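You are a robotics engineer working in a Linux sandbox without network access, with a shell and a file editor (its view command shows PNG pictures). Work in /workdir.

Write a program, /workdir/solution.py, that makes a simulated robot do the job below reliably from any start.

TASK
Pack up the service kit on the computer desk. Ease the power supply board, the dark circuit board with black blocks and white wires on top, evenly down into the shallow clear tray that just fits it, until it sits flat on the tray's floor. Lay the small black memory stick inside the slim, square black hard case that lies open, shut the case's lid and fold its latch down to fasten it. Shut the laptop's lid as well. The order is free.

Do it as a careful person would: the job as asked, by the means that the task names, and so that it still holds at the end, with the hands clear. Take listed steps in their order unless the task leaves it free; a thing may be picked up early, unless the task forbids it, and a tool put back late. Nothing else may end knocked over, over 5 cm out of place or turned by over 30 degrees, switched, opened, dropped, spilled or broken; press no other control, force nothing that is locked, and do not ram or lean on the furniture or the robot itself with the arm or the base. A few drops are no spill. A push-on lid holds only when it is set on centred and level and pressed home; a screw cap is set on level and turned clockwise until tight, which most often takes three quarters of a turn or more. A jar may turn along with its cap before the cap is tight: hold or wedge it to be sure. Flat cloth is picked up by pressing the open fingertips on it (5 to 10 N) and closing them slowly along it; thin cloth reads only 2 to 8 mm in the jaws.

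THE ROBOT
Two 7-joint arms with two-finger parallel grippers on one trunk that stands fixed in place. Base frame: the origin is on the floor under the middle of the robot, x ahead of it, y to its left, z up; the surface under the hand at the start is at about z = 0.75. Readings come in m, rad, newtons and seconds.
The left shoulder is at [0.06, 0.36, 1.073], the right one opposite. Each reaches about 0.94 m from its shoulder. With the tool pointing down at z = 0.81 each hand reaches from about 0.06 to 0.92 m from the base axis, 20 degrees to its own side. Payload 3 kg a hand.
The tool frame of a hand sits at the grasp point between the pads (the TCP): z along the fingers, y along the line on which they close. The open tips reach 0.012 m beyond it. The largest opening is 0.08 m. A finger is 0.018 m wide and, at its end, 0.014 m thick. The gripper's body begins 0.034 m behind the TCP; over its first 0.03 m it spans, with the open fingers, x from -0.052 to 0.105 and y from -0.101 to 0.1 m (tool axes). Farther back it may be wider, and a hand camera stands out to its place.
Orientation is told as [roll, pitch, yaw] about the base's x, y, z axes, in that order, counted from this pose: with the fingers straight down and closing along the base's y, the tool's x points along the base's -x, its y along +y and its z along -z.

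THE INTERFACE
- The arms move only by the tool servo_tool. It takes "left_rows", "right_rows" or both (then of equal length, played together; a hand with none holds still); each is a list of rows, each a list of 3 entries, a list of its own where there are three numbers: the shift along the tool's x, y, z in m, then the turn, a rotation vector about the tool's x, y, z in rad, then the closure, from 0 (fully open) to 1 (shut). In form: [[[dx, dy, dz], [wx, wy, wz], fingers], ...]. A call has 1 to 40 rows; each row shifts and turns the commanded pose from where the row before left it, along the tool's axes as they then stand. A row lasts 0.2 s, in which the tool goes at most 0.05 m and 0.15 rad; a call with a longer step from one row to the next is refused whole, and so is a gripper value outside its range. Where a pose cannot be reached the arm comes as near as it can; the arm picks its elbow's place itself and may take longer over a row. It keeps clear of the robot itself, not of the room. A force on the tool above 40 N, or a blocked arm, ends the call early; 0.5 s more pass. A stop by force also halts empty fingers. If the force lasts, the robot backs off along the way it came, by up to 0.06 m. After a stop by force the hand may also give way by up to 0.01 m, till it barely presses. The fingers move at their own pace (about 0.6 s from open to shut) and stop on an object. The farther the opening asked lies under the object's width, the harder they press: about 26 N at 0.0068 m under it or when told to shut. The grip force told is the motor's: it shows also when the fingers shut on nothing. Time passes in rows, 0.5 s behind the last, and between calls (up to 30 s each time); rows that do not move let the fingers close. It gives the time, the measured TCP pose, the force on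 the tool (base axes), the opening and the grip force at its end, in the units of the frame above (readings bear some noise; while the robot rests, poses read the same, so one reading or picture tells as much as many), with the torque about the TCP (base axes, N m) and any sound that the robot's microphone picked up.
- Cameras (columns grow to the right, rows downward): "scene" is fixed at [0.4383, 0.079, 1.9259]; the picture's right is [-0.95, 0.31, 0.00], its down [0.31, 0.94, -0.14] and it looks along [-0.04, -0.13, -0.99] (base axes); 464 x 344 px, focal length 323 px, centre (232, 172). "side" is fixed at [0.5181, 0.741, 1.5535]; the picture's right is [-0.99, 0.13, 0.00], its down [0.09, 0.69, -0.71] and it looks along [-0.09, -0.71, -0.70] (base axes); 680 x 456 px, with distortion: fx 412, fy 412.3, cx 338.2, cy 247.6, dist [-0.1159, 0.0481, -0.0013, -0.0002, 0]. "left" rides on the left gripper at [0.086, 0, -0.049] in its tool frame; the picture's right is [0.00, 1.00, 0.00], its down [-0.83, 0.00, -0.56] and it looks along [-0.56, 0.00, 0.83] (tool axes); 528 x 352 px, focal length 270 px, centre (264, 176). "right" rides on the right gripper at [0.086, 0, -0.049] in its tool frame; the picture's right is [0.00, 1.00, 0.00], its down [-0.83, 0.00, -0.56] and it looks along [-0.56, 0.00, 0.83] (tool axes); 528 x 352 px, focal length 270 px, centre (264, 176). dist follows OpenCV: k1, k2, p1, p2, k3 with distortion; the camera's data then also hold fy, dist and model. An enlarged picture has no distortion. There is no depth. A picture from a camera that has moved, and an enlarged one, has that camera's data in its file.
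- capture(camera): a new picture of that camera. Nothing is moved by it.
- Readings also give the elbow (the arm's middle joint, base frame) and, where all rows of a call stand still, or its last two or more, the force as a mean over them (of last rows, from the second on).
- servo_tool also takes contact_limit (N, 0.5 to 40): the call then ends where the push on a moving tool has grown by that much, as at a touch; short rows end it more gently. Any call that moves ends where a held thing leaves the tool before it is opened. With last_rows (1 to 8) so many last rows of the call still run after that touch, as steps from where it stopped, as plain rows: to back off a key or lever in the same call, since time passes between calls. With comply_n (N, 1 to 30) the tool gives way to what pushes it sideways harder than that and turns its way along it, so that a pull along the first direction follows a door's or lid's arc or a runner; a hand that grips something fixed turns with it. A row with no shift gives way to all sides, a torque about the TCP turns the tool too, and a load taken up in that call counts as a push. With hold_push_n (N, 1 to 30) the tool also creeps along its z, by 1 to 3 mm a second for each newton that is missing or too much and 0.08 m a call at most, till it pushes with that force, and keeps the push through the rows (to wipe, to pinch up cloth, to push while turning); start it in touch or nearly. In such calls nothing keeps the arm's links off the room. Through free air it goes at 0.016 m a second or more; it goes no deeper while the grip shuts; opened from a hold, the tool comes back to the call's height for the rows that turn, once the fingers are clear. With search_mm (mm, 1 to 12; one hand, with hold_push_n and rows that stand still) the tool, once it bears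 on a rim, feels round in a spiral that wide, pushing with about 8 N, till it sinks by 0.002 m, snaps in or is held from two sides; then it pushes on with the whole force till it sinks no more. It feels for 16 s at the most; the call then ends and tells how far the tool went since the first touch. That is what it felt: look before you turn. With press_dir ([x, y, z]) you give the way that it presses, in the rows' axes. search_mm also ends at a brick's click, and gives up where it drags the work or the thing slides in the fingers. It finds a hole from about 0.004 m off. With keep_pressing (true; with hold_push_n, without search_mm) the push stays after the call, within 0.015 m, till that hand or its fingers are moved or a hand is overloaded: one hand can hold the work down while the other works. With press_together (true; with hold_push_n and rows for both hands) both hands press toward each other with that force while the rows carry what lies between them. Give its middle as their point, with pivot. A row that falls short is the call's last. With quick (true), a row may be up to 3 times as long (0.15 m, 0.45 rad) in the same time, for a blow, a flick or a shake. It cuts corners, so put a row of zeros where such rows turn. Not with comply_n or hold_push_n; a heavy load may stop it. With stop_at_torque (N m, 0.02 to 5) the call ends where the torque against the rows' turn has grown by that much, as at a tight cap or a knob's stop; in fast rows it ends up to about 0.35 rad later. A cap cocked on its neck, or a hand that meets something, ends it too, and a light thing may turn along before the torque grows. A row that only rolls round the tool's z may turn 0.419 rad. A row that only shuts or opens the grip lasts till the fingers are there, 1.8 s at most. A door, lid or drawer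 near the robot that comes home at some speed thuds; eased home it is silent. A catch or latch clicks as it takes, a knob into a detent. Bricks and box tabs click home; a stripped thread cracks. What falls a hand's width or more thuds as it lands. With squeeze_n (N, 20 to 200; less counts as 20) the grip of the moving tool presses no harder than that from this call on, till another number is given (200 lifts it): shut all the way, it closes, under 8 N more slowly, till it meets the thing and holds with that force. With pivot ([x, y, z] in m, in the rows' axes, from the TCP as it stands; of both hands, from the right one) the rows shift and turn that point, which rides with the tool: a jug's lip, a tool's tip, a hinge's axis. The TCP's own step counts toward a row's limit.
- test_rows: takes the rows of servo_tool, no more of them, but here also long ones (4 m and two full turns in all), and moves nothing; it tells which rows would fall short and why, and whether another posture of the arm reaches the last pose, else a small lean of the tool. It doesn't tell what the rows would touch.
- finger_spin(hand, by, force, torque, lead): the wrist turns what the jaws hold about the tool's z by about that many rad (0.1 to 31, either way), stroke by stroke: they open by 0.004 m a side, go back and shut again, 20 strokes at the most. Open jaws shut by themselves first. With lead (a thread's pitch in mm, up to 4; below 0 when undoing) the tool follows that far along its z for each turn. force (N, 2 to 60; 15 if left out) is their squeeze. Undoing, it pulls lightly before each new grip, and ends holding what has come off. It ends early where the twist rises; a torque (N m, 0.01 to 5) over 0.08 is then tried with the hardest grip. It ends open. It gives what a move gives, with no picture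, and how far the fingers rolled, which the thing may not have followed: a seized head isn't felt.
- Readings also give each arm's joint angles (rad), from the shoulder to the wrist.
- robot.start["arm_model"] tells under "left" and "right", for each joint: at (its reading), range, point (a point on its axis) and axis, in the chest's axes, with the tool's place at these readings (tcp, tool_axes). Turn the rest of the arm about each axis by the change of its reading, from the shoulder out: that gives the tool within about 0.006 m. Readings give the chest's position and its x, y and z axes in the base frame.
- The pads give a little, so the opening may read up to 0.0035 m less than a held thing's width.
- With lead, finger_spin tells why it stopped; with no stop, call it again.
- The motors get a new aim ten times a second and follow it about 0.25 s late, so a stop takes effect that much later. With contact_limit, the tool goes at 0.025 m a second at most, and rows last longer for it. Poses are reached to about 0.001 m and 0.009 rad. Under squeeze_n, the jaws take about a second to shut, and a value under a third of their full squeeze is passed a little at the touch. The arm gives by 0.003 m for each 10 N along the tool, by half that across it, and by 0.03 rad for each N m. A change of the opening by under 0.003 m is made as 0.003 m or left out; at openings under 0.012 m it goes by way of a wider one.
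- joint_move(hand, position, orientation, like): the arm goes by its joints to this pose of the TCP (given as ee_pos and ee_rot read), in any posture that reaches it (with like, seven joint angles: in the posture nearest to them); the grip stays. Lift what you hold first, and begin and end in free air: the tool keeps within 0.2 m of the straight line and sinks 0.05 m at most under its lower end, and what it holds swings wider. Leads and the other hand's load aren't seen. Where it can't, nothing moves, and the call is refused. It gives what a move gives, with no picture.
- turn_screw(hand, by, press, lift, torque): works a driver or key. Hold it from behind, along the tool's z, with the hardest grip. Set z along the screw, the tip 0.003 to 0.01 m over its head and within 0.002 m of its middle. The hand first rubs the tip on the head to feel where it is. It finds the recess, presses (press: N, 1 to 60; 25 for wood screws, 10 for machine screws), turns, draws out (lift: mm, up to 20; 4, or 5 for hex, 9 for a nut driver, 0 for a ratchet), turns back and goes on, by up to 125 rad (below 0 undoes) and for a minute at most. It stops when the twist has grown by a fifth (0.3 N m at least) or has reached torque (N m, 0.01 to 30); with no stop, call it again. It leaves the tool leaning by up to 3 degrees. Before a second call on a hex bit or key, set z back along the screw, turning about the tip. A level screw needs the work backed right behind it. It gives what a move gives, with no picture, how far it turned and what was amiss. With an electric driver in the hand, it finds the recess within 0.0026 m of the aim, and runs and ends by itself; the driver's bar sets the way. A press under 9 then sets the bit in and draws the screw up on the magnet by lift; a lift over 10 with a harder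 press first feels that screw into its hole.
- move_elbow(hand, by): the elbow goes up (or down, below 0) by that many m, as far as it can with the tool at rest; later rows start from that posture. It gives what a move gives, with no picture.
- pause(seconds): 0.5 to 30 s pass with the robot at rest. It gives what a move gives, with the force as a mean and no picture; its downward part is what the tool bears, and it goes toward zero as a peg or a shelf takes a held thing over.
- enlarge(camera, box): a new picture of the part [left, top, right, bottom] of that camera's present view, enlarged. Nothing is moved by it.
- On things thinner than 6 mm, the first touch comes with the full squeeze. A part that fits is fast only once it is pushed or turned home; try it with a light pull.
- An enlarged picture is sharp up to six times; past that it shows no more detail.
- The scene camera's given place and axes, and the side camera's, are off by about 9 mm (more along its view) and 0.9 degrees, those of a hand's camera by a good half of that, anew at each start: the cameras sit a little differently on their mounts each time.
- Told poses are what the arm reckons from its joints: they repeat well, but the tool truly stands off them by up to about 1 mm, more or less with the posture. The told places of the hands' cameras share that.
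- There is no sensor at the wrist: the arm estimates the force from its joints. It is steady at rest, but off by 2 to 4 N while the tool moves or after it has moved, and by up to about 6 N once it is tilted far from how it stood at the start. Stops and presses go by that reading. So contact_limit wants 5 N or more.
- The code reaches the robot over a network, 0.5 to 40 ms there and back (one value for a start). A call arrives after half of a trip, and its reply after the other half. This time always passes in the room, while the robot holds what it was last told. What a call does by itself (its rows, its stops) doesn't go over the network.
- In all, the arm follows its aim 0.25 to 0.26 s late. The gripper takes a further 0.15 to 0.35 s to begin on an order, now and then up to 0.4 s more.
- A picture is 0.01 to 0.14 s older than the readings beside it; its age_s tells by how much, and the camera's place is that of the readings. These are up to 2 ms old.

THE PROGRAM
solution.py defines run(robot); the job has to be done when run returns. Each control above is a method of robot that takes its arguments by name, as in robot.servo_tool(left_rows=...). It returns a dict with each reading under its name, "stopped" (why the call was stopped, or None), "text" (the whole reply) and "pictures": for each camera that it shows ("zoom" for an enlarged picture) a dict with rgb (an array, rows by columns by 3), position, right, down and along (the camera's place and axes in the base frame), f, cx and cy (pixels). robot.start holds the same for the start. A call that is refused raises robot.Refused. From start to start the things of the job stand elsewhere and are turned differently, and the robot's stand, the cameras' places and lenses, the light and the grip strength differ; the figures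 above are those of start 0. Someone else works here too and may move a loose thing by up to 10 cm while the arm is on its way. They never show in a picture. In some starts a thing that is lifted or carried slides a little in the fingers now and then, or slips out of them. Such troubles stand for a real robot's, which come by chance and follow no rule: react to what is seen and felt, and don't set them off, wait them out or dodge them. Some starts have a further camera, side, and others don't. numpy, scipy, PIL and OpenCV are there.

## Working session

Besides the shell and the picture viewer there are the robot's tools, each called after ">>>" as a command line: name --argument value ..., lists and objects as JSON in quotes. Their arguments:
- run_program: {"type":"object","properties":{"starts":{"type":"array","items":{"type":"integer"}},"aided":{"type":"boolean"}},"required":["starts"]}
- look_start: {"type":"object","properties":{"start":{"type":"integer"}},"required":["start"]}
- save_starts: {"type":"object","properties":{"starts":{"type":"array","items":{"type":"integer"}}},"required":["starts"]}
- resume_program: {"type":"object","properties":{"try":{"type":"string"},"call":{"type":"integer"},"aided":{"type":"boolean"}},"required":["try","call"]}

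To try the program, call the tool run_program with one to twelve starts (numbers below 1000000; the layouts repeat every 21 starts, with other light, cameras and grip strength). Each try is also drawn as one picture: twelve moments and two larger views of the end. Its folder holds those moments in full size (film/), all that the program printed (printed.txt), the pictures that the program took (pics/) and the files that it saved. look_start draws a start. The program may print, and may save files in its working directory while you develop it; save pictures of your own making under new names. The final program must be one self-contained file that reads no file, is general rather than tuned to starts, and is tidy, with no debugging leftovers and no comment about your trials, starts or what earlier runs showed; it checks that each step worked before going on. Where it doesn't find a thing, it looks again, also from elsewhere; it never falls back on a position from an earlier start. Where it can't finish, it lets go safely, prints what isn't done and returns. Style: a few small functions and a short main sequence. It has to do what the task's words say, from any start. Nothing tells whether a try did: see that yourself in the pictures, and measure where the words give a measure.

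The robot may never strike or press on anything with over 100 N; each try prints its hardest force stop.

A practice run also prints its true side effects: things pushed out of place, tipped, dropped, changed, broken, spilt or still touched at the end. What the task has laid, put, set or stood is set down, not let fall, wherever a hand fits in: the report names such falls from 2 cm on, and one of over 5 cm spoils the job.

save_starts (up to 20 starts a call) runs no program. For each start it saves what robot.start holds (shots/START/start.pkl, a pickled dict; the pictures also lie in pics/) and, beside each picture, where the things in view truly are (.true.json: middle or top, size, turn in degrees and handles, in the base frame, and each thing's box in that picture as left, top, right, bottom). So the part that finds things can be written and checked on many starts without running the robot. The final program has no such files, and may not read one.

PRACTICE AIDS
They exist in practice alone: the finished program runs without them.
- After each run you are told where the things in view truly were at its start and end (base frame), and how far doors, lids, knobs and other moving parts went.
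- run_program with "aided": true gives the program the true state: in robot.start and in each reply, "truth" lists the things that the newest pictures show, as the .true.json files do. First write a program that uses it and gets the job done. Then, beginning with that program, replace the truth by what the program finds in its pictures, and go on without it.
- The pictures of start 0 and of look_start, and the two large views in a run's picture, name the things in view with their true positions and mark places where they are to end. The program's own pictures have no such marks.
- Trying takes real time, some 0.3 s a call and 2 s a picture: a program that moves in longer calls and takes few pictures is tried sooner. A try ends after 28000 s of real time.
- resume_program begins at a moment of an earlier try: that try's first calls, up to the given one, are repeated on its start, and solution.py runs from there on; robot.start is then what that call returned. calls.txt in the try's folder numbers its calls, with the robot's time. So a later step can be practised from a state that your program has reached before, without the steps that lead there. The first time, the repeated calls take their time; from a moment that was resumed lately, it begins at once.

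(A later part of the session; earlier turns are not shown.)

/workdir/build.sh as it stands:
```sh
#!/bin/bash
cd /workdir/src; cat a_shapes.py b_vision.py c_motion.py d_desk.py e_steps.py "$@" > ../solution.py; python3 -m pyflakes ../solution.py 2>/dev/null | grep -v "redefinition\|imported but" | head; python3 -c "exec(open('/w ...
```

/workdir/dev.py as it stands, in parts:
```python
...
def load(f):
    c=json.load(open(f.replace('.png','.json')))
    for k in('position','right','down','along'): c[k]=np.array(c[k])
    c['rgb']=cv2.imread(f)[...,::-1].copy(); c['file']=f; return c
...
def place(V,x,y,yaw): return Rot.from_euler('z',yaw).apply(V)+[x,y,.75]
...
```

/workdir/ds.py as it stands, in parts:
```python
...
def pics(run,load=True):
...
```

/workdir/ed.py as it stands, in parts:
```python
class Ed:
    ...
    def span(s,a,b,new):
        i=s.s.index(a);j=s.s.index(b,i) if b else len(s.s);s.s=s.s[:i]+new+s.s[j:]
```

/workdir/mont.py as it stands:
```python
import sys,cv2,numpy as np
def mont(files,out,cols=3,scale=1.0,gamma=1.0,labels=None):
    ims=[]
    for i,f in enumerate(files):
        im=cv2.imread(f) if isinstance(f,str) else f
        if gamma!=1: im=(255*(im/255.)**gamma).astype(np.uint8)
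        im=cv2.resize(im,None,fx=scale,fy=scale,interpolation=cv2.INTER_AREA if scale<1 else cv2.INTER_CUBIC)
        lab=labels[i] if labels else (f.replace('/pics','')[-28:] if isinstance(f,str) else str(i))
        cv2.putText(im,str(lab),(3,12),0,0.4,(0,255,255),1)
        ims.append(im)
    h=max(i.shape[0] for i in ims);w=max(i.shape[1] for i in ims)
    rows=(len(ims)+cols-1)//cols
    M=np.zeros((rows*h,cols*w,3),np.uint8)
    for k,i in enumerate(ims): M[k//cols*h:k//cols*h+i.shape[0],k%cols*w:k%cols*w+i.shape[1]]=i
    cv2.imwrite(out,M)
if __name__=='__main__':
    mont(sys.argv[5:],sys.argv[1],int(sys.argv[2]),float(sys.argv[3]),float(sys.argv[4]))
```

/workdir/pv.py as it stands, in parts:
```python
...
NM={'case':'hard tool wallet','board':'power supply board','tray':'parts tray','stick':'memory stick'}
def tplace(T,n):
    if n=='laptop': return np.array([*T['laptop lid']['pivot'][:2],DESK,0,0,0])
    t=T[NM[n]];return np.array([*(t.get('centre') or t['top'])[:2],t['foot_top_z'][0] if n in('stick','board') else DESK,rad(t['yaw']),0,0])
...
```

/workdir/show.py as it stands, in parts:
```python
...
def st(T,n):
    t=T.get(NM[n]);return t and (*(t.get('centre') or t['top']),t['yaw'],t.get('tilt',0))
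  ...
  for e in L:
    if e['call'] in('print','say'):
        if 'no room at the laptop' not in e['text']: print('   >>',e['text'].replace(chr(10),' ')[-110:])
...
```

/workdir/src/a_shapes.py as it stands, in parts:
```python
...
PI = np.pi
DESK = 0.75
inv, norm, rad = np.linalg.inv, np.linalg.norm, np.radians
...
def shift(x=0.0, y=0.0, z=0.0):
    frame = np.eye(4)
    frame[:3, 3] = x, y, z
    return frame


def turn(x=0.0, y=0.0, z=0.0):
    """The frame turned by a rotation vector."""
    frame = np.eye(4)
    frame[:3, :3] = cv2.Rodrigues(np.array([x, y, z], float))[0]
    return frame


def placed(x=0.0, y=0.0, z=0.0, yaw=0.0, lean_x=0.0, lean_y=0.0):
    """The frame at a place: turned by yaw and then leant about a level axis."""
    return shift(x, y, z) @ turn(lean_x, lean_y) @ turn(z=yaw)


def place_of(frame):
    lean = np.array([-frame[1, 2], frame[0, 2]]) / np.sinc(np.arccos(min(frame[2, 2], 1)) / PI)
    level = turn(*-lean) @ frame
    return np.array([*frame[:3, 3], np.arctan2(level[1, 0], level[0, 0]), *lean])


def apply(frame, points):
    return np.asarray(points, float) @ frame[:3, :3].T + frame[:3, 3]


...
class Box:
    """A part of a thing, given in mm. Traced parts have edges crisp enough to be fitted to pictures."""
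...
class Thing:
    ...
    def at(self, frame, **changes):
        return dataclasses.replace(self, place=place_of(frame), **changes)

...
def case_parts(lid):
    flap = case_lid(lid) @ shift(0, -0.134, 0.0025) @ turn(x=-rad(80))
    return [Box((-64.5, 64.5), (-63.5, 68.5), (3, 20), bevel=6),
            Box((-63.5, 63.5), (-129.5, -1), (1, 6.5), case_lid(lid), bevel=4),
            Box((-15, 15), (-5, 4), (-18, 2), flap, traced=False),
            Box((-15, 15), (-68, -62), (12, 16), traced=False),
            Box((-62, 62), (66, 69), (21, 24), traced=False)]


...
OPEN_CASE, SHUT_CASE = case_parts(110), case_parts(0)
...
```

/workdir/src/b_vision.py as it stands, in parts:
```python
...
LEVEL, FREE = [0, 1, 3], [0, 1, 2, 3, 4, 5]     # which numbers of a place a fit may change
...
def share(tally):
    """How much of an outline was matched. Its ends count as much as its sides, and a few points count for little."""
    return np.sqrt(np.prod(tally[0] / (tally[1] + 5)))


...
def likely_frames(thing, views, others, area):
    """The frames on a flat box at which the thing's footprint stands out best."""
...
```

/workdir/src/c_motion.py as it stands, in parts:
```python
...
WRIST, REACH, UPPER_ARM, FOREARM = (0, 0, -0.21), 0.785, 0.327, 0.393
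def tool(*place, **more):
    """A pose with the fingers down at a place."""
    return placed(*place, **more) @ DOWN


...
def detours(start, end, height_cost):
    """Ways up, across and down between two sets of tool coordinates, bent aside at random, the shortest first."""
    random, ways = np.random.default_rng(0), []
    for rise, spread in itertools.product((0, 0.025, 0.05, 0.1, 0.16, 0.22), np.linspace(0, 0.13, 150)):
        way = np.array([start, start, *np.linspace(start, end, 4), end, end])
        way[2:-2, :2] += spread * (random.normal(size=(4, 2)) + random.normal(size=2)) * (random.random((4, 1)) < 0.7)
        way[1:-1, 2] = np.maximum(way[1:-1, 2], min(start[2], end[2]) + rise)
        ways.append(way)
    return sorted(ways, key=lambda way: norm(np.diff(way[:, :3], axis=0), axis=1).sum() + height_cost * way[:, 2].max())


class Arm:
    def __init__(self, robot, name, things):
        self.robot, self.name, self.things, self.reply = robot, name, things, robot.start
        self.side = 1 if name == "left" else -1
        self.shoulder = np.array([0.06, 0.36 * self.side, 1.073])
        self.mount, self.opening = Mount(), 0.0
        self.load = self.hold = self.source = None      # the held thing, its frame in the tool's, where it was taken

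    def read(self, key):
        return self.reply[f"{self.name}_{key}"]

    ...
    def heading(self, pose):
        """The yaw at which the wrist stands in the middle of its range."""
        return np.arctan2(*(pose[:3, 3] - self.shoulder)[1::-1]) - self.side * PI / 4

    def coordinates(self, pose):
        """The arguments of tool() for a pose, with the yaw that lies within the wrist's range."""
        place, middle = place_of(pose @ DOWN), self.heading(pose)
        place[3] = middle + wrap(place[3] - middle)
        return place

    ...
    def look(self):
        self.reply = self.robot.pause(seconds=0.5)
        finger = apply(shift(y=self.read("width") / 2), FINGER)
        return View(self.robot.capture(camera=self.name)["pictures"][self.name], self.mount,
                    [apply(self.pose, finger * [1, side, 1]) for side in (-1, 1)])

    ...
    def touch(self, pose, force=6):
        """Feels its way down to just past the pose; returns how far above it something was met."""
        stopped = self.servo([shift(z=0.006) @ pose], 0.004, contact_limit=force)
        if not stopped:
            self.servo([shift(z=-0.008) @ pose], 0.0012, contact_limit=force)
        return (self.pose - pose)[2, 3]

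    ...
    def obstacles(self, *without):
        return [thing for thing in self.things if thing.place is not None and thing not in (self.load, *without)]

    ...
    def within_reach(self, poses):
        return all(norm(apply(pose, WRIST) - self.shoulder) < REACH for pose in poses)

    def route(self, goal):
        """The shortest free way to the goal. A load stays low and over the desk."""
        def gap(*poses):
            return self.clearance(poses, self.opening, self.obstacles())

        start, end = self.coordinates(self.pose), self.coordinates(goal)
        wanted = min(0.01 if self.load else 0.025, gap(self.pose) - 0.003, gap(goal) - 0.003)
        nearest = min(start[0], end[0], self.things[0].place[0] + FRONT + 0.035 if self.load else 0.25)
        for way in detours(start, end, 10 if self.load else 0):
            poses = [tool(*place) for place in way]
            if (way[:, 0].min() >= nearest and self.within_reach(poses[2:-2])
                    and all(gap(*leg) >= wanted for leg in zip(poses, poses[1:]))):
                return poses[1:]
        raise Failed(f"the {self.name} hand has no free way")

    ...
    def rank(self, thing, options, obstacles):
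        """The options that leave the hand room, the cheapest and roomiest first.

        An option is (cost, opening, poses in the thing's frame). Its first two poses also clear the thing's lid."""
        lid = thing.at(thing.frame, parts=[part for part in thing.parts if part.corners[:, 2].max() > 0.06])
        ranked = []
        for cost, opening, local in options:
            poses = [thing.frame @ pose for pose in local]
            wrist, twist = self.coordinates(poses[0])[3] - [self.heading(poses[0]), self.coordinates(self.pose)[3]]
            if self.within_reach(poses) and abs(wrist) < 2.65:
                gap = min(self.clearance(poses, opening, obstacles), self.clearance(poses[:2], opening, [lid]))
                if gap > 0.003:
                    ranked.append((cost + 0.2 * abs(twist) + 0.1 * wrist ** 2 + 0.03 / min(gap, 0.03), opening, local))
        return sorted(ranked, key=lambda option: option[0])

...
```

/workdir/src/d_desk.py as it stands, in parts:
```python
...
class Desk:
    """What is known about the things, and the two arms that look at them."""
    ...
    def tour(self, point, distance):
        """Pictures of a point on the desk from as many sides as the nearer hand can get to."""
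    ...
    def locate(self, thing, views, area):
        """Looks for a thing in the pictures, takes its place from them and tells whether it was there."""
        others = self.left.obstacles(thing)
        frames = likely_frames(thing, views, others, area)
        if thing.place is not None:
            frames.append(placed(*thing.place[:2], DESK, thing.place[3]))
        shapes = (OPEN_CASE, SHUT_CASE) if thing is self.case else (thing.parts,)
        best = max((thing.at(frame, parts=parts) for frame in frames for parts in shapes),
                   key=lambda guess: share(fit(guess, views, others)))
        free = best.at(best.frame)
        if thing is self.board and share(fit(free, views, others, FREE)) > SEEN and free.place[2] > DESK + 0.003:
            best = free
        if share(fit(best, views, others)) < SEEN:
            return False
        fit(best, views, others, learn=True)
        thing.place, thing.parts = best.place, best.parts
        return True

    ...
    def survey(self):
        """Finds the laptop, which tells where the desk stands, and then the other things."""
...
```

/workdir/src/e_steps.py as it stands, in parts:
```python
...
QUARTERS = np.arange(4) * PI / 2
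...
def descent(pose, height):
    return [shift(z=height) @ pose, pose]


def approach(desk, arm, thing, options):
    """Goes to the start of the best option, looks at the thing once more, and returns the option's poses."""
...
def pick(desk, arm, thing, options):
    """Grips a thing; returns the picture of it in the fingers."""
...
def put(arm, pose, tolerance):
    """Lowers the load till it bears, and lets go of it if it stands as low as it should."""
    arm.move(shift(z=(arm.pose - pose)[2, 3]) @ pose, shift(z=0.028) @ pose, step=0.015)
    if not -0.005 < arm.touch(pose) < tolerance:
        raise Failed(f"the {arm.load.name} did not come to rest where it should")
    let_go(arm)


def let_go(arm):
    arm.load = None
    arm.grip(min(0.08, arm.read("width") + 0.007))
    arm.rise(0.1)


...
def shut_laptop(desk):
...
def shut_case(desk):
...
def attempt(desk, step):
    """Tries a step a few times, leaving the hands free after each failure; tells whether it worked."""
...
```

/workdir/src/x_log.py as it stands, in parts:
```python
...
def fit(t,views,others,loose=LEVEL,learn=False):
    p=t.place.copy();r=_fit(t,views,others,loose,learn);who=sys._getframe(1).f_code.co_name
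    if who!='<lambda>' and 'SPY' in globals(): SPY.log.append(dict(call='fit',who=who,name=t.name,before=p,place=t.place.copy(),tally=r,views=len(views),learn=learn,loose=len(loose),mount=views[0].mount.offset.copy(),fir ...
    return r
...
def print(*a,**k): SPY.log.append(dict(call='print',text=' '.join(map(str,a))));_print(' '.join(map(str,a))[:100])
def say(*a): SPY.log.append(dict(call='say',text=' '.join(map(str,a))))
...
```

```bash
cd /workdir && sed -i "s/    if e\['call'\] in('print','say'):/    if e['call']=='fit':\n        if pat and pat in s and (e['learn'] or e['who']=='confirm'): print('   fit',e['who'],e['name'],e['place'].round(4)[:3],round(np.degrees(e['place'][3]),1),e['tally'].astype(int).tolist())\n        continue\n&/" show.py && cat > rep.py <<'E'
# summary of tries: outcome, elbow gap, worst fit errors and shares, slides
exec(open('pv.py').read())
from show import st
for run in sorted(sum((RUNS(a) for a in sys.argv[1].split(',')),[]),key=lambda r:int(r.split('start')[1])):
    L=pickle.load(open(f'runs/{run}/log.pkl','rb'));C=[e for e in L if 'o' in e];T=C[-1]['T'];wall=T['laptop lid']['pivot'][1]-.72
    gap=min(e['o']['right_elbow'][1]-wall for e in C if 'right_elbow' in e['o'])
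    F=lambda n:placed(*tplace(T,n));b=place_of(inv(F('tray'))@F('board'));s=place_of(inv(F('case'))@F('stick'))
    ok=abs(b[:2]).max()<.009 and b[2]<.0055 and abs(s[:2]).max()<.06 and s[2]<.006 and all(abs(T[n]['now'])<2 for n in('laptop lid','hard tool wallet lid','hard tool wallet latch'))
    W={}
    for e in L:
        if e['call']=='fit' and e['learn']:
            d=norm((e['place']-tplace(e['T'],e['name']))[:2])*1e3;w=W.setdefault(e['name'][0]+'s'*e['shut'],[0,1]);w[0]=max(w[0],d);w[1]=min(w[1],share(e['tally']))
    cf=[(np.prod(e['tally'][0]/e['tally'][1]),norm((e['place']-e['before'])[:2])*1e3) for e in L if e['call']=='fit' and e['who']=='confirm' and e['tally'][1].min()>=5 and norm((e['before']-tplace(e['T'],e['name']))[:2])<.005]
    press=[v for e in C for k,v in e['o'].items() if 'hardest' in k]
    print(run[9:],'OK' if ok else 'FAIL','elbow %.0f'%(gap*1e3),'seat %.0f,%.0f'%tuple(b[:2]*1e3),' '.join(f'{k}{v[0]:.0f}/{v[1]*100:.0f}' for k,v in W.items()),'conf %.2f %.1f'%(min(c[0] for c in cf),max(c[1] for c in cf)) if cf else '',*press[-1:])
    prev=None
    for k,e in enumerate(C):
        if e['call']!='servo_tool': continue
        h='left' if 'left_rows' in e['args'] else 'right';o=e['o'];w=o[h+'_width']
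        n='board' if abs(w-.07)<.002 else 'stick' if abs(w-.0175)<.002 else None
        if not n or NM[n] not in e['seen']: prev=prev if n else None;continue
        t=st(e['T'],n);rel=np.r_[Rotation.from_euler('z',-o[h+'_ee_rot'][2]).apply(np.array(t[:3])-o[h+'_ee_pos'])*1e3,t[4]]
        if prev is not None and abs(rel-prev).max()>2.5: print('    slide',k,n,e['stack'][-3],(rel-prev).round())
        prev=rel
E
python3 rep.py 012; python3 show.py 012_start101 fasten_latch | grep -v "travel\|tuck\|look\|elbow" | cut -c1-170 | (head -16; echo ...; tail -7); python3 - <<'E'
exec(open('/workdir/pv.py').read())
D=[c for c in ds.pics('012_start101') if c['tag'].startswith('attempt/fasten')][:10]
mont([c['file'] for c in D[:5]+D[9:]],'v/a.png',3,.9,.6)
E
```

```text
   fit locate case [ 0.7429 -0.2463  0.75  ] -170.7 [[200, 65], [200, 67]]
   fit confirm case [ 0.7426 -0.2446  0.75  ] -170.6 [[22, 18], [22, 18]]
390 484.7 ch/approach/grip r [0.7288 -0.1617 0.8697] y1.74 F[-0.7 -1.3 1.0] w0.0   
391 485.9 asten_latch/move r [0.7288 -0.1605 0.8006] y1.74 F[-0.1 -0.8 1.7] w0.0   
392 490.0 asten_latch/move r [0.7285 -0.1607 0.7664] y1.74 F[-0.7 -0.9 1.8] w0.0   
   >> fasten_latch: the latch did not click
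   fit locate case [ 0.7424 -0.2455  0.75  ] -170.6 [[190, 48], [192, 48]]
   fit confirm case [ 0.7429 -0.2446  0.75  ] -170.6 [[22, 18], [22, 18]]
424 529.0 ch/approach/grip r [0.7284 -0.1614 0.8699] y1.74 F[0.3 -0.2 1.5] w0.0   
425 530.1 asten_latch/move r [0.7284 -0.1599 0.8005] y1.74 F[-0.3 0.2 1.8] w0.0   
426 534.2 asten_latch/move r [0.7286 -0.1598 0.766] y1.73 F[0.0 -0.3 0.1] w0.0   
   >> fasten_latch: the latch did not click
   fit locate case [ 0.7424 -0.2454  0.75  ] -170.7 [[193, 48], [194, 48]]
   fit confirm case [ 0.7427 -0.2445  0.75  ] -170.7 [[22, 18], [22, 18]]
459 574.1 ch/approach/grip r [0.7283 -0.161 0.8698] y1.74 F[0.1 -1.0 0.8] w0.0   
460 575.2 asten_latch/move r [0.7292 -0.1594 0.8003] y1.74 F[-0.4 0.5 0.8] w0.0   
...Traceback (most recent call last):
  File "/workdir/rep.py", line 5, in <module>
    L=pickle.load(open(f'runs/{run}/log.pkl','rb'));C=[e for e in L if 'o' in e];T=C[-1]['T'];wall=T['laptop lid']['pivot'][1]-.72
                                                                                                   ~^^^^^^^^^^^^^^
KeyError: 'laptop lid'
```

View /workdir/v/a.png

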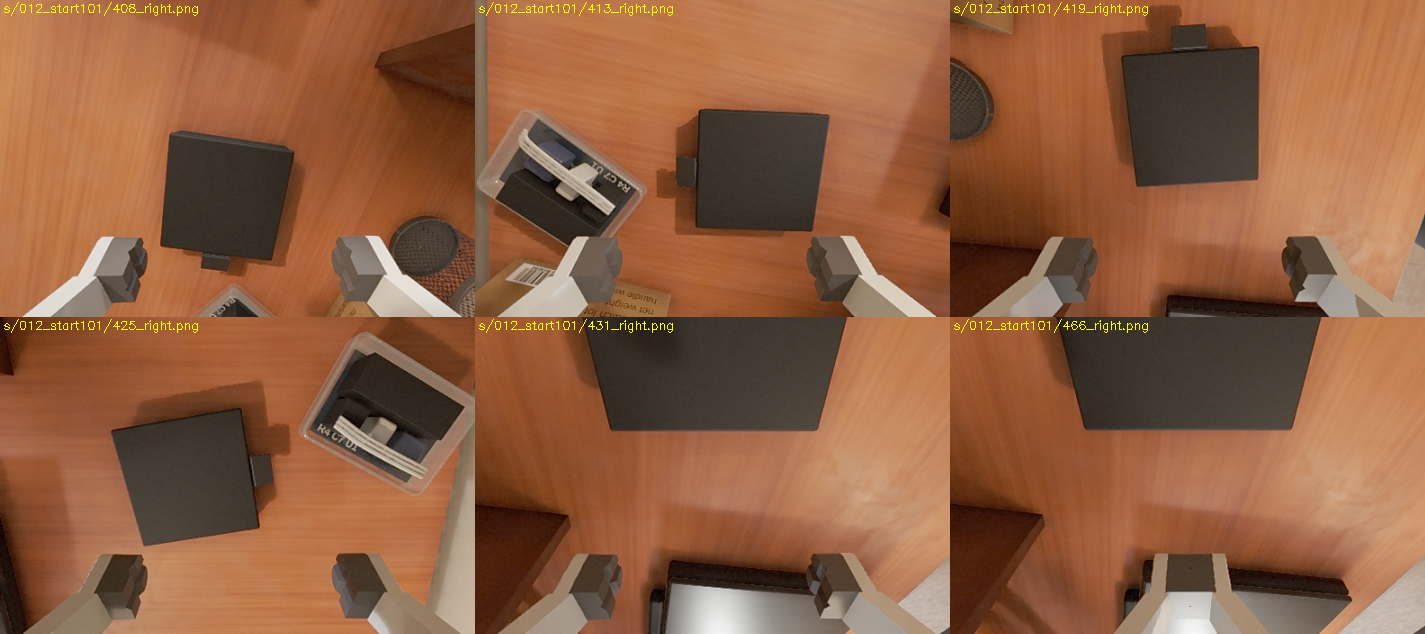

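```bash
cd /workdir && python3 - <<'E'
from ed import Ed
with Ed('a_shapes.py') as e:
    e("Box((-15, 15), (-5, 4), (-18, 2), flap, traced=False)","Box((-15, 15), (-5, 3), (-18, 2), flap, traced=not lid)")
with Ed('d_desk.py') as e:
    e.span("        frames = likely_frames","        free = best","""        frames = [(frame, 0) for frame in likely_frames(thing, views, others, area)]
        if thing.place is not None:
            frames.append((placed(*thing.place[:2], DESK, thing.place[3]), 0.08))
        shapes = (OPEN_CASE, SHUT_CASE) if thing is self.case else (thing.parts,)
        guesses = {thing.at(frame, parts=parts): bonus for frame, bonus in frames for parts in shapes}
        best = max(guesses, key=lambda guess: share(fit(guess, views, others)) + guesses[guess])
""")
with Ed('c_motion.py') as e:
    e.span("    for rise, spread in","class Arm","""    for rise, spread in itertools.product((0, 0.025, 0.05, 0.1, 0.16, 0.22), np.linspace(0, 1, 250)):
        way = np.array([start, start, *np.linspace(start, end, 4), end, end])
        bends = (random.normal(size=(4, 3)) / 2 + random.normal(size=3)) * (random.random((4, 1)) < 0.7)
        way[2:-2, LEVEL] += spread * bends * [0.18, 0.08, 0.5]
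        way[1:-1, 2] = np.maximum(way[1:-1, 2], min(start[2], end[2]) + rise)
        low = slice(1, random.integers(1, 5) if spread else 1)
        way[low, 2] = np.minimum(way[low, 2], start[2] + 0.025)
        ways.append(way)

    def cost(way):
        return norm(np.diff(way[:, :4] * [1, 1, 1, 0.1], axis=0), axis=1).sum() + height_cost * way[:, 2].mean()
    return sorted(ways, key=cost)


""")
    e("detours(start, end, 10 if self.load else 0)","detours(start, end, 20 if self.load else 0)")
    e("return all(norm(apply(pose, WRIST) - self.shoulder) < REACH for pose in poses)","""return all(norm(apply(pose, WRIST) - self.shoulder) < REACH
                   and abs(self.coordinates(pose)[3] - self.heading(pose)) < 2.7 for pose in poses)""")
    e("if self.within_reach(poses) and abs(wrist) < 2.65:","if self.within_reach(poses):")
E
cat > src/x_t2.py <<'E'
def _run(robot):
    desk=Desk(robot);desk.survey();g=np.random.default_rng(int(robot.start['left_ee_pos'][0]*1e4))
    shut_laptop(desk);st=desk.stick
    grasps=[(0.015/(o-0.018),o,descent(tool(0,-.004,0.0145,yaw),0.1)) for o in (.04,.032,.026) for yaw in QUARTERS[1::2]]
    arm=desk.right if desk.right.rank(st,grasps,desk.right.obstacles(st)) else desk.left
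    for tgt,x,y,z in ((desk.laptop,-.15,g.uniform(-.1,.1),.029),(desk.case,0,-.01,.003)):
        pick(desk,arm,st,grasps);put(arm,approach(desk,arm,tgt,[(g.random()*3,.03,descent(tool(x,y,z+.0145,yaw),.03)) for yaw in np.arange(12)*PI/6])[-1],.012)
        desk.tour(st.place+g.normal(size=6)*.02,.28);arm=desk.right
    shut_case(desk);b=desk.board;gr=[(0,0.08,descent(tool(-0.009,0,.034,yaw),0.1)) for yaw in (0,PI)]
    pick(desk,arm,b,gr);a=g.uniform(0,2*PI)
    p=approach(desk,arm,desk.tray,[(k,.08,descent(shift(.035*np.cos(a+k),.03*np.sin(a+k),.024)@turn(z=yaw+g.normal()*.15)@inv(arm.hold),.02)) for yaw in (0,PI) for k in range(6)])[-1]
    arm.touch(p);let_go(arm);arm.look();say(robot.T['power supply board'])
    attempt(desk,seat_board);attempt(desk,fasten_latch)
E
./build.sh x_log.py x_t2.py; OMP_NUM_THREADS=1 timeout 560 python3 offplan.py "[2,10,13,15,19,0]"
```

```text
909 ../solution.py
2 49s 14444444444334 l:stick high stick 0.56
10 43s 14444444444444 r:stick high stick 0.70
13 40s 14444444444444 r:stick high stick 0.53
15 47s 14444444444444 l:stick high stick 0.88
19 51s 14444444444444 l:stick high stick 0.63
0 25s 144444444444444 l:stick | drag tray 20
```

>>> run_program --starts '[108,116,117,123]' --aided true

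```text
start 108: the program ran to its end; ended at 158 s after 117 calls; force stops 0; side effects: none; picture: runs/013_start108/film.png
truly, at the start (base frame, m): power supply board middle [0.653, -0.424, 0.774], turned 9.0 degrees; parts tray top [0.78, -0.203, 0.754], turned 40.0 degrees; memory stick middle [0.566, 0.436, 0.754], turned -73.0 degrees; hard tool wallet middle [0.555, -0.171, 0.761], turned -95.0 degrees; hard tool wallet lid middle [0.648, -0.179, 0.834], turned to 110.0 degrees (shut 0.0, open 110.0); hard tool wallet latch middle [0.676, -0.181, 0.905], turned to 80.0 degrees (shut 0.0, open 80.0); laptop lid middle [0.77, 0.15, 0.887], turned to 101.0 degrees (shut 0.0, open 125.0); sheet of notes middle [0.855, 0.181, 1.334], its own corners [[0.791, 0.286, 1.3], [0.791, 0.076, 1.3], [0.932, 0.076, 1.341], [0.932, 0.286, 1.341]], 92% lying open; oil bottle middle [0.89, 0.25, 1.176], turned -90.0 degrees; small glue bottle middle [0.87, 0.322, 1.156], turned -90.0 degrees; black cable pouch middle [0.949, 0.093, 1.178], turned -90.0 degrees; lacquer can middle [0.875, 0.032, 1.449], turned -140.0 degrees; laptop middle [0.644, 0.15, 0.761], turned -90.0 degrees; cream box middle [0.93, 0.11, 0.981], turned -90.0 degrees
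truly, at the end (base frame, m): power supply board middle [0.653, -0.424, 0.774], turned 9.0 degrees; parts tray top [0.78, -0.203, 0.754], turned 40.0 degrees; memory stick middle [0.602, 0.11, 0.783], turned -60.0 degrees; hard tool wallet middle [0.555, -0.171, 0.761], turned -95.0 degrees; hard tool wallet lid middle [0.648, -0.179, 0.834], turned to 110.0 degrees (shut 0.0, open 110.0); hard tool wallet latch middle [0.676, -0.181, 0.905], turned to 80.0 degrees (shut 0.0, open 80.0); laptop lid middle [0.634, 0.15, 0.775], turned to -0.0 degrees (shut 0.0, open 125.0)
truly, parts that move: hard tool wallet lid turns from 0 (shut) to 110 (open) degrees: 110 at the start, 110 to 110 on the way, 110 at the end; hard tool wallet latch turns from 0 (shut) to 80 (open) degrees: 80 at the start, 80 to 80 on the way, 80 at the end; laptop lid turns from 0 (shut) to 125 (open) degrees: 101 at the start, -0 to 101 on the way, -0 at the end; laptop power button slides from 0 (shut) to 2 (open) mm: -0 at the start, -0 to 0.2 on the way, 0.2 at the end
CRASH olution.py", line 656, in approach
    raise Failed(f"the hand has no room at the {thing.name}

start 116: the program ran to its end; ended at 176 s after 127 calls; force stops 0; side effects: none; picture: runs/013_start116/film.png
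truly, at the start (base frame, m): power supply board middle [0.444, -0.507, 0.774], turned -25.0 degrees; parts tray top [0.658, -0.431, 0.754], turned -67.0 degrees; memory stick middle [0.44, 0.368, 0.754], turned 112.0 degrees; hard tool wallet middle [0.452, -0.329, 0.761], turned -136.0 degrees; hard tool wallet lid middle [0.516, -0.396, 0.834], turned to 110.0 degrees (shut 0.0, open 110.0); hard tool wallet latch middle [0.535, -0.416, 0.905], turned to 80.0 degrees (shut 0.0, open 80.0); laptop lid middle [0.67, 0.1, 0.887], turned to 101.0 degrees (shut 0.0, open 125.0); black cable pouch middle [0.848, 0.043, 1.178], turned -90.0 degrees; sheet of notes middle [0.755, 0.131, 1.334], its own corners [[0.691, 0.236, 1.3], [0.691, 0.026, 1.3], [0.832, 0.026, 1.341], [0.832, 0.236, 1.341]], 92% lying open; black box file middle [0.865, -0.065, 1.216], turned -90.0 degrees; oil bottle middle [0.79, 0.2, 1.176], turned -90.0 degrees; small speaker middle [0.86, -0.064, 1.021], turned -90.0 degrees; cream box middle [0.83, 0.06, 0.981], turned -90.0 degrees; lacquer can middle [0.775, -0.018, 1.449], turned -140.0 degrees; small glue bottle middle [0.77, 0.272, 1.156], turned -90.0 degrees; washer tin middle [0.79, 0.24, 0.976], turned -90.0 degrees
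truly, at the end (base frame, m): power supply board middle [0.444, -0.507, 0.774], turned -25.0 degrees; parts tray top [0.658, -0.431, 0.754], turned -67.0 degrees; memory stick middle [0.499, 0.013, 0.783], turned 1.0 degrees; hard tool wallet middle [0.452, -0.329, 0.761], turned -136.0 degrees; hard tool wallet lid middle [0.516, -0.396, 0.834], turned to 110.0 degrees (shut 0.0, open 110.0); hard tool wallet latch middle [0.535, -0.416, 0.905], turned to 80.0 degrees (shut 0.0, open 80.0); laptop lid middle [0.534, 0.1, 0.775], turned to -0.0 degrees (shut 0.0, open 125.0); laptop middle [0.544, 0.1, 0.761], turned -90.0 degrees; small white cap middle [0.455, 0.288, 0.757], turned -90.0 degrees; cream box middle [0.83, 0.06, 0.981], turned -90.0 degrees; small speaker middle [0.86, -0.064, 1.021], turned -90.0 degrees; yellow ruler middle [0.445, 0.329, 0.751], turned -80.0 degrees; grey screwdriver middle [0.463, 0.526, 0.732], turned -30.0 degrees; small glue bottle middle [0.77, 0.272, 1.156], turned -90.0 degrees; white mains lead hank middle [0.686, 0.42, 0.894], turned -90.0 degrees; black socket driver middle [0.509, 0.482, 0.744], turned -90.0 degrees
truly, parts that move: hard tool wallet lid turns from 0 (shut) to 110 (open) degrees: 110 at the start, 110 to 110 on the way, 110 at the end; hard tool wallet latch turns from 0 (shut) to 80 (open) degrees: 80 at the start, 80 to 80 on the way, 80 at the end; laptop lid turns from 0 (shut) to 125 (open) degrees: 101 at the start, -0 to 101 on the way, -0 at the end; laptop power button slides from 0 (shut) to 2 (open) mm: -0 at the start, -0 to 0.2 on the way, 0.2 at the end
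CRASH olution.py", line 656, in approach
    raise Failed(f"the hand has no room at the {thing.name}

start 117: the program ran to its end; ended at 174 s after 125 calls; force stops 0; side effects: none; picture: runs/013_start117/film.png
truly, at the start (base frame, m): power supply board middle [0.502, -0.361, 0.774], turned -117.0 degrees; parts tray top [0.704, -0.251, 0.754], turned -103.0 degrees; memory stick middle [0.409, 0.223, 0.754], turned 3.0 degrees; hard tool wallet middle [0.471, -0.162, 0.761], turned 99.0 degrees; hard tool wallet lid middle [0.378, -0.177, 0.834], turned to 110.0 degrees (shut 0.0, open 110.0); hard tool wallet latch middle [0.351, -0.181, 0.905], turned to 80.0 degrees (shut 0.0, open 80.0); laptop lid middle [0.72, 0.15, 0.887], turned to 101.0 degrees (shut 0.0, open 125.0); sheet of notes middle [0.805, 0.181, 1.334], its own corners [[0.741, 0.286, 1.3], [0.741, 0.076, 1.3], [0.882, 0.076, 1.341], [0.882, 0.286, 1.341]], 92% lying open; oil bottle middle [0.84, 0.25, 1.176], turned -90.0 degrees; black cable pouch middle [0.899, 0.093, 1.178], turned -90.0 degrees; small glue bottle middle [0.82, 0.322, 1.156], turned -90.0 degrees; cream box middle [0.88, 0.11, 0.981], turned -90.0 degrees; black box file middle [0.915, -0.015, 1.216], turned -90.0 degrees; washer tin middle [0.84, 0.29, 0.976], turned -90.0 degrees; laptop middle [0.594, 0.15, 0.761], turned -90.0 degrees; small speaker middle [0.91, -0.014, 1.021], turned -90.0 degrees
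truly, at the end (base frame, m): power supply board middle [0.502, -0.361, 0.774], turned -117.0 degrees; parts tray top [0.704, -0.251, 0.754], turned -103.0 degrees; memory stick middle [0.546, 0.188, 0.783], turned 30.0 degrees; hard tool wallet middle [0.471, -0.162, 0.761], turned 99.0 degrees; hard tool wallet lid middle [0.378, -0.177, 0.834], turned to 110.0 degrees (shut 0.0, open 110.0); hard tool wallet latch middle [0.351, -0.181, 0.905], turned to 80.0 degrees (shut 0.0, open 80.0); laptop lid middle [0.585, 0.15, 0.775], turned to -0.0 degrees (shut 0.0, open 125.0); small white cap middle [0.505, 0.338, 0.757], turned -90.0 degrees; yellow ruler middle [0.495, 0.378, 0.751], turned -80.0 degrees
truly, parts that move: hard tool wallet lid turns from 0 (shut) to 110 (open) degrees: 110 at the start, 110 to 110 on the way, 110 at the end; hard tool wallet latch turns from 0 (shut) to 80 (open) degrees: 80 at the start, 80 to 80 on the way, 80 at the end; laptop lid turns from 0 (shut) to 125 (open) degrees: 101 at the start, -0 to 101 on the way, -0 at the end; laptop power button slides from 0 (shut) to 2 (open) mm: -0 at the start, -0 to 0.2 on the way, 0.2 at the end
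CRASH olution.py", line 656, in approach
    raise Failed(f"the hand has no room at the {thing.name}

start 123: the program ran to its end; ended at 163 s after 118 calls; force stops 0; side effects: none; picture: runs/013_start123/film.png
truly, at the start (base frame, m): power supply board middle [0.514, -0.439, 0.774], turned -81.0 degrees; parts tray top [0.742, -0.438, 0.754], turned -162.0 degrees; memory stick middle [0.524, 0.425, 0.754], turned -66.0 degrees; hard tool wallet middle [0.602, -0.118, 0.761], turned -180.0 degrees; hard tool wallet lid middle [0.602, -0.212, 0.834], turned to 110.0 degrees (shut 0.0, open 110.0); hard tool wallet latch middle [0.602, -0.239, 0.905], turned to 80.0 degrees (shut 0.0, open 80.0); laptop lid middle [0.72, 0.15, 0.887], turned to 101.0 degrees (shut 0.0, open 125.0); oil bottle middle [0.84, 0.25, 1.176], turned -90.0 degrees; sheet of notes middle [0.805, 0.181, 1.334], its own corners [[0.741, 0.286, 1.3], [0.741, 0.076, 1.3], [0.882, 0.076, 1.341], [0.882, 0.286, 1.341]], 92% lying open; small glue bottle middle [0.82, 0.322, 1.156], turned -90.0 degrees; black cable pouch middle [0.899, 0.093, 1.178], turned -90.0 degrees; washer tin middle [0.84, 0.29, 0.976], turned -90.0 degrees; cream box middle [0.88, 0.11, 0.981], turned -90.0 degrees; black box file middle [0.915, -0.015, 1.216], turned -90.0 degrees; small speaker middle [0.91, -0.014, 1.021], turned -90.0 degrees; lacquer can middle [0.825, 0.032, 1.449], turned -140.0 degrees
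truly, at the end (base frame, m): power supply board middle [0.514, -0.439, 0.774], turned -81.0 degrees; parts tray top [0.742, -0.438, 0.754], turned -162.0 degrees; memory stick middle [0.549, 0.118, 0.783], turned -30.0 degrees; hard tool wallet middle [0.602, -0.118, 0.761], turned -180.0 degrees; hard tool wallet lid middle [0.602, -0.212, 0.834], turned to 110.0 degrees (shut 0.0, open 110.0); hard tool wallet latch middle [0.602, -0.239, 0.905], turned to 80.0 degrees (shut 0.0, open 80.0); laptop lid middle [0.585, 0.15, 0.775], turned to -0.0 degrees (shut 0.0, open 125.0); yellow ruler middle [0.494, 0.38, 0.751], turned -80.0 degrees; small white cap middle [0.505, 0.338, 0.757], turned -90.0 degrees
truly, parts that move: hard tool wallet lid turns from 0 (shut) to 110 (open) degrees: 110 at the start, 110 to 110 on the way, 110 at the end; hard tool wallet latch turns from 0 (shut) to 80 (open) degrees: 80 at the start, 80 to 80 on the way, 80 at the end; laptop lid turns from 0 (shut) to 125 (open) degrees: 101 at the start, -0 to 101 on the way, -0 at the end; laptop power button slides from 0 (shut) to 2 (open) mm: -0 at the start, -0 to 0.2 on the way, 0.2 at the end
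CRASH olution.py", line 656, in approach
    raise Failed(f"the hand has no room at the {thing.name}
```

```bash
cd /workdir && ls && wc -l src/*.py
```

```text
build.sh
dev.py
ds.py
e003.npy
e1.py
e2.py
e3.py
e4.py
e5.py
ed.py
fit007.pkl
lib0.py
mont.py
mount_left.pkl
mount_right.pkl
off.py
offplan.py
pics
plan.py
pv.py
rep.py
runs
shots
show.py
solution.py
src
src_011
start0
t1.py
t10.py
t11.py
t2.py
t3.py
t4.py
t5.py
t6.py
t7.py
t8.py
t9.py
tab.py
top.py
truth.py
v
  145 src/a_shapes.py
  174 src/b_vision.py
  222 src/c_motion.py
   98 src/d_desk.py
  224 src/e_steps.py
   18 src/x_aided.py
   33 src/x_log.py
   15 src/x_t1.py
   13 src/x_t2.py
  942 total
```

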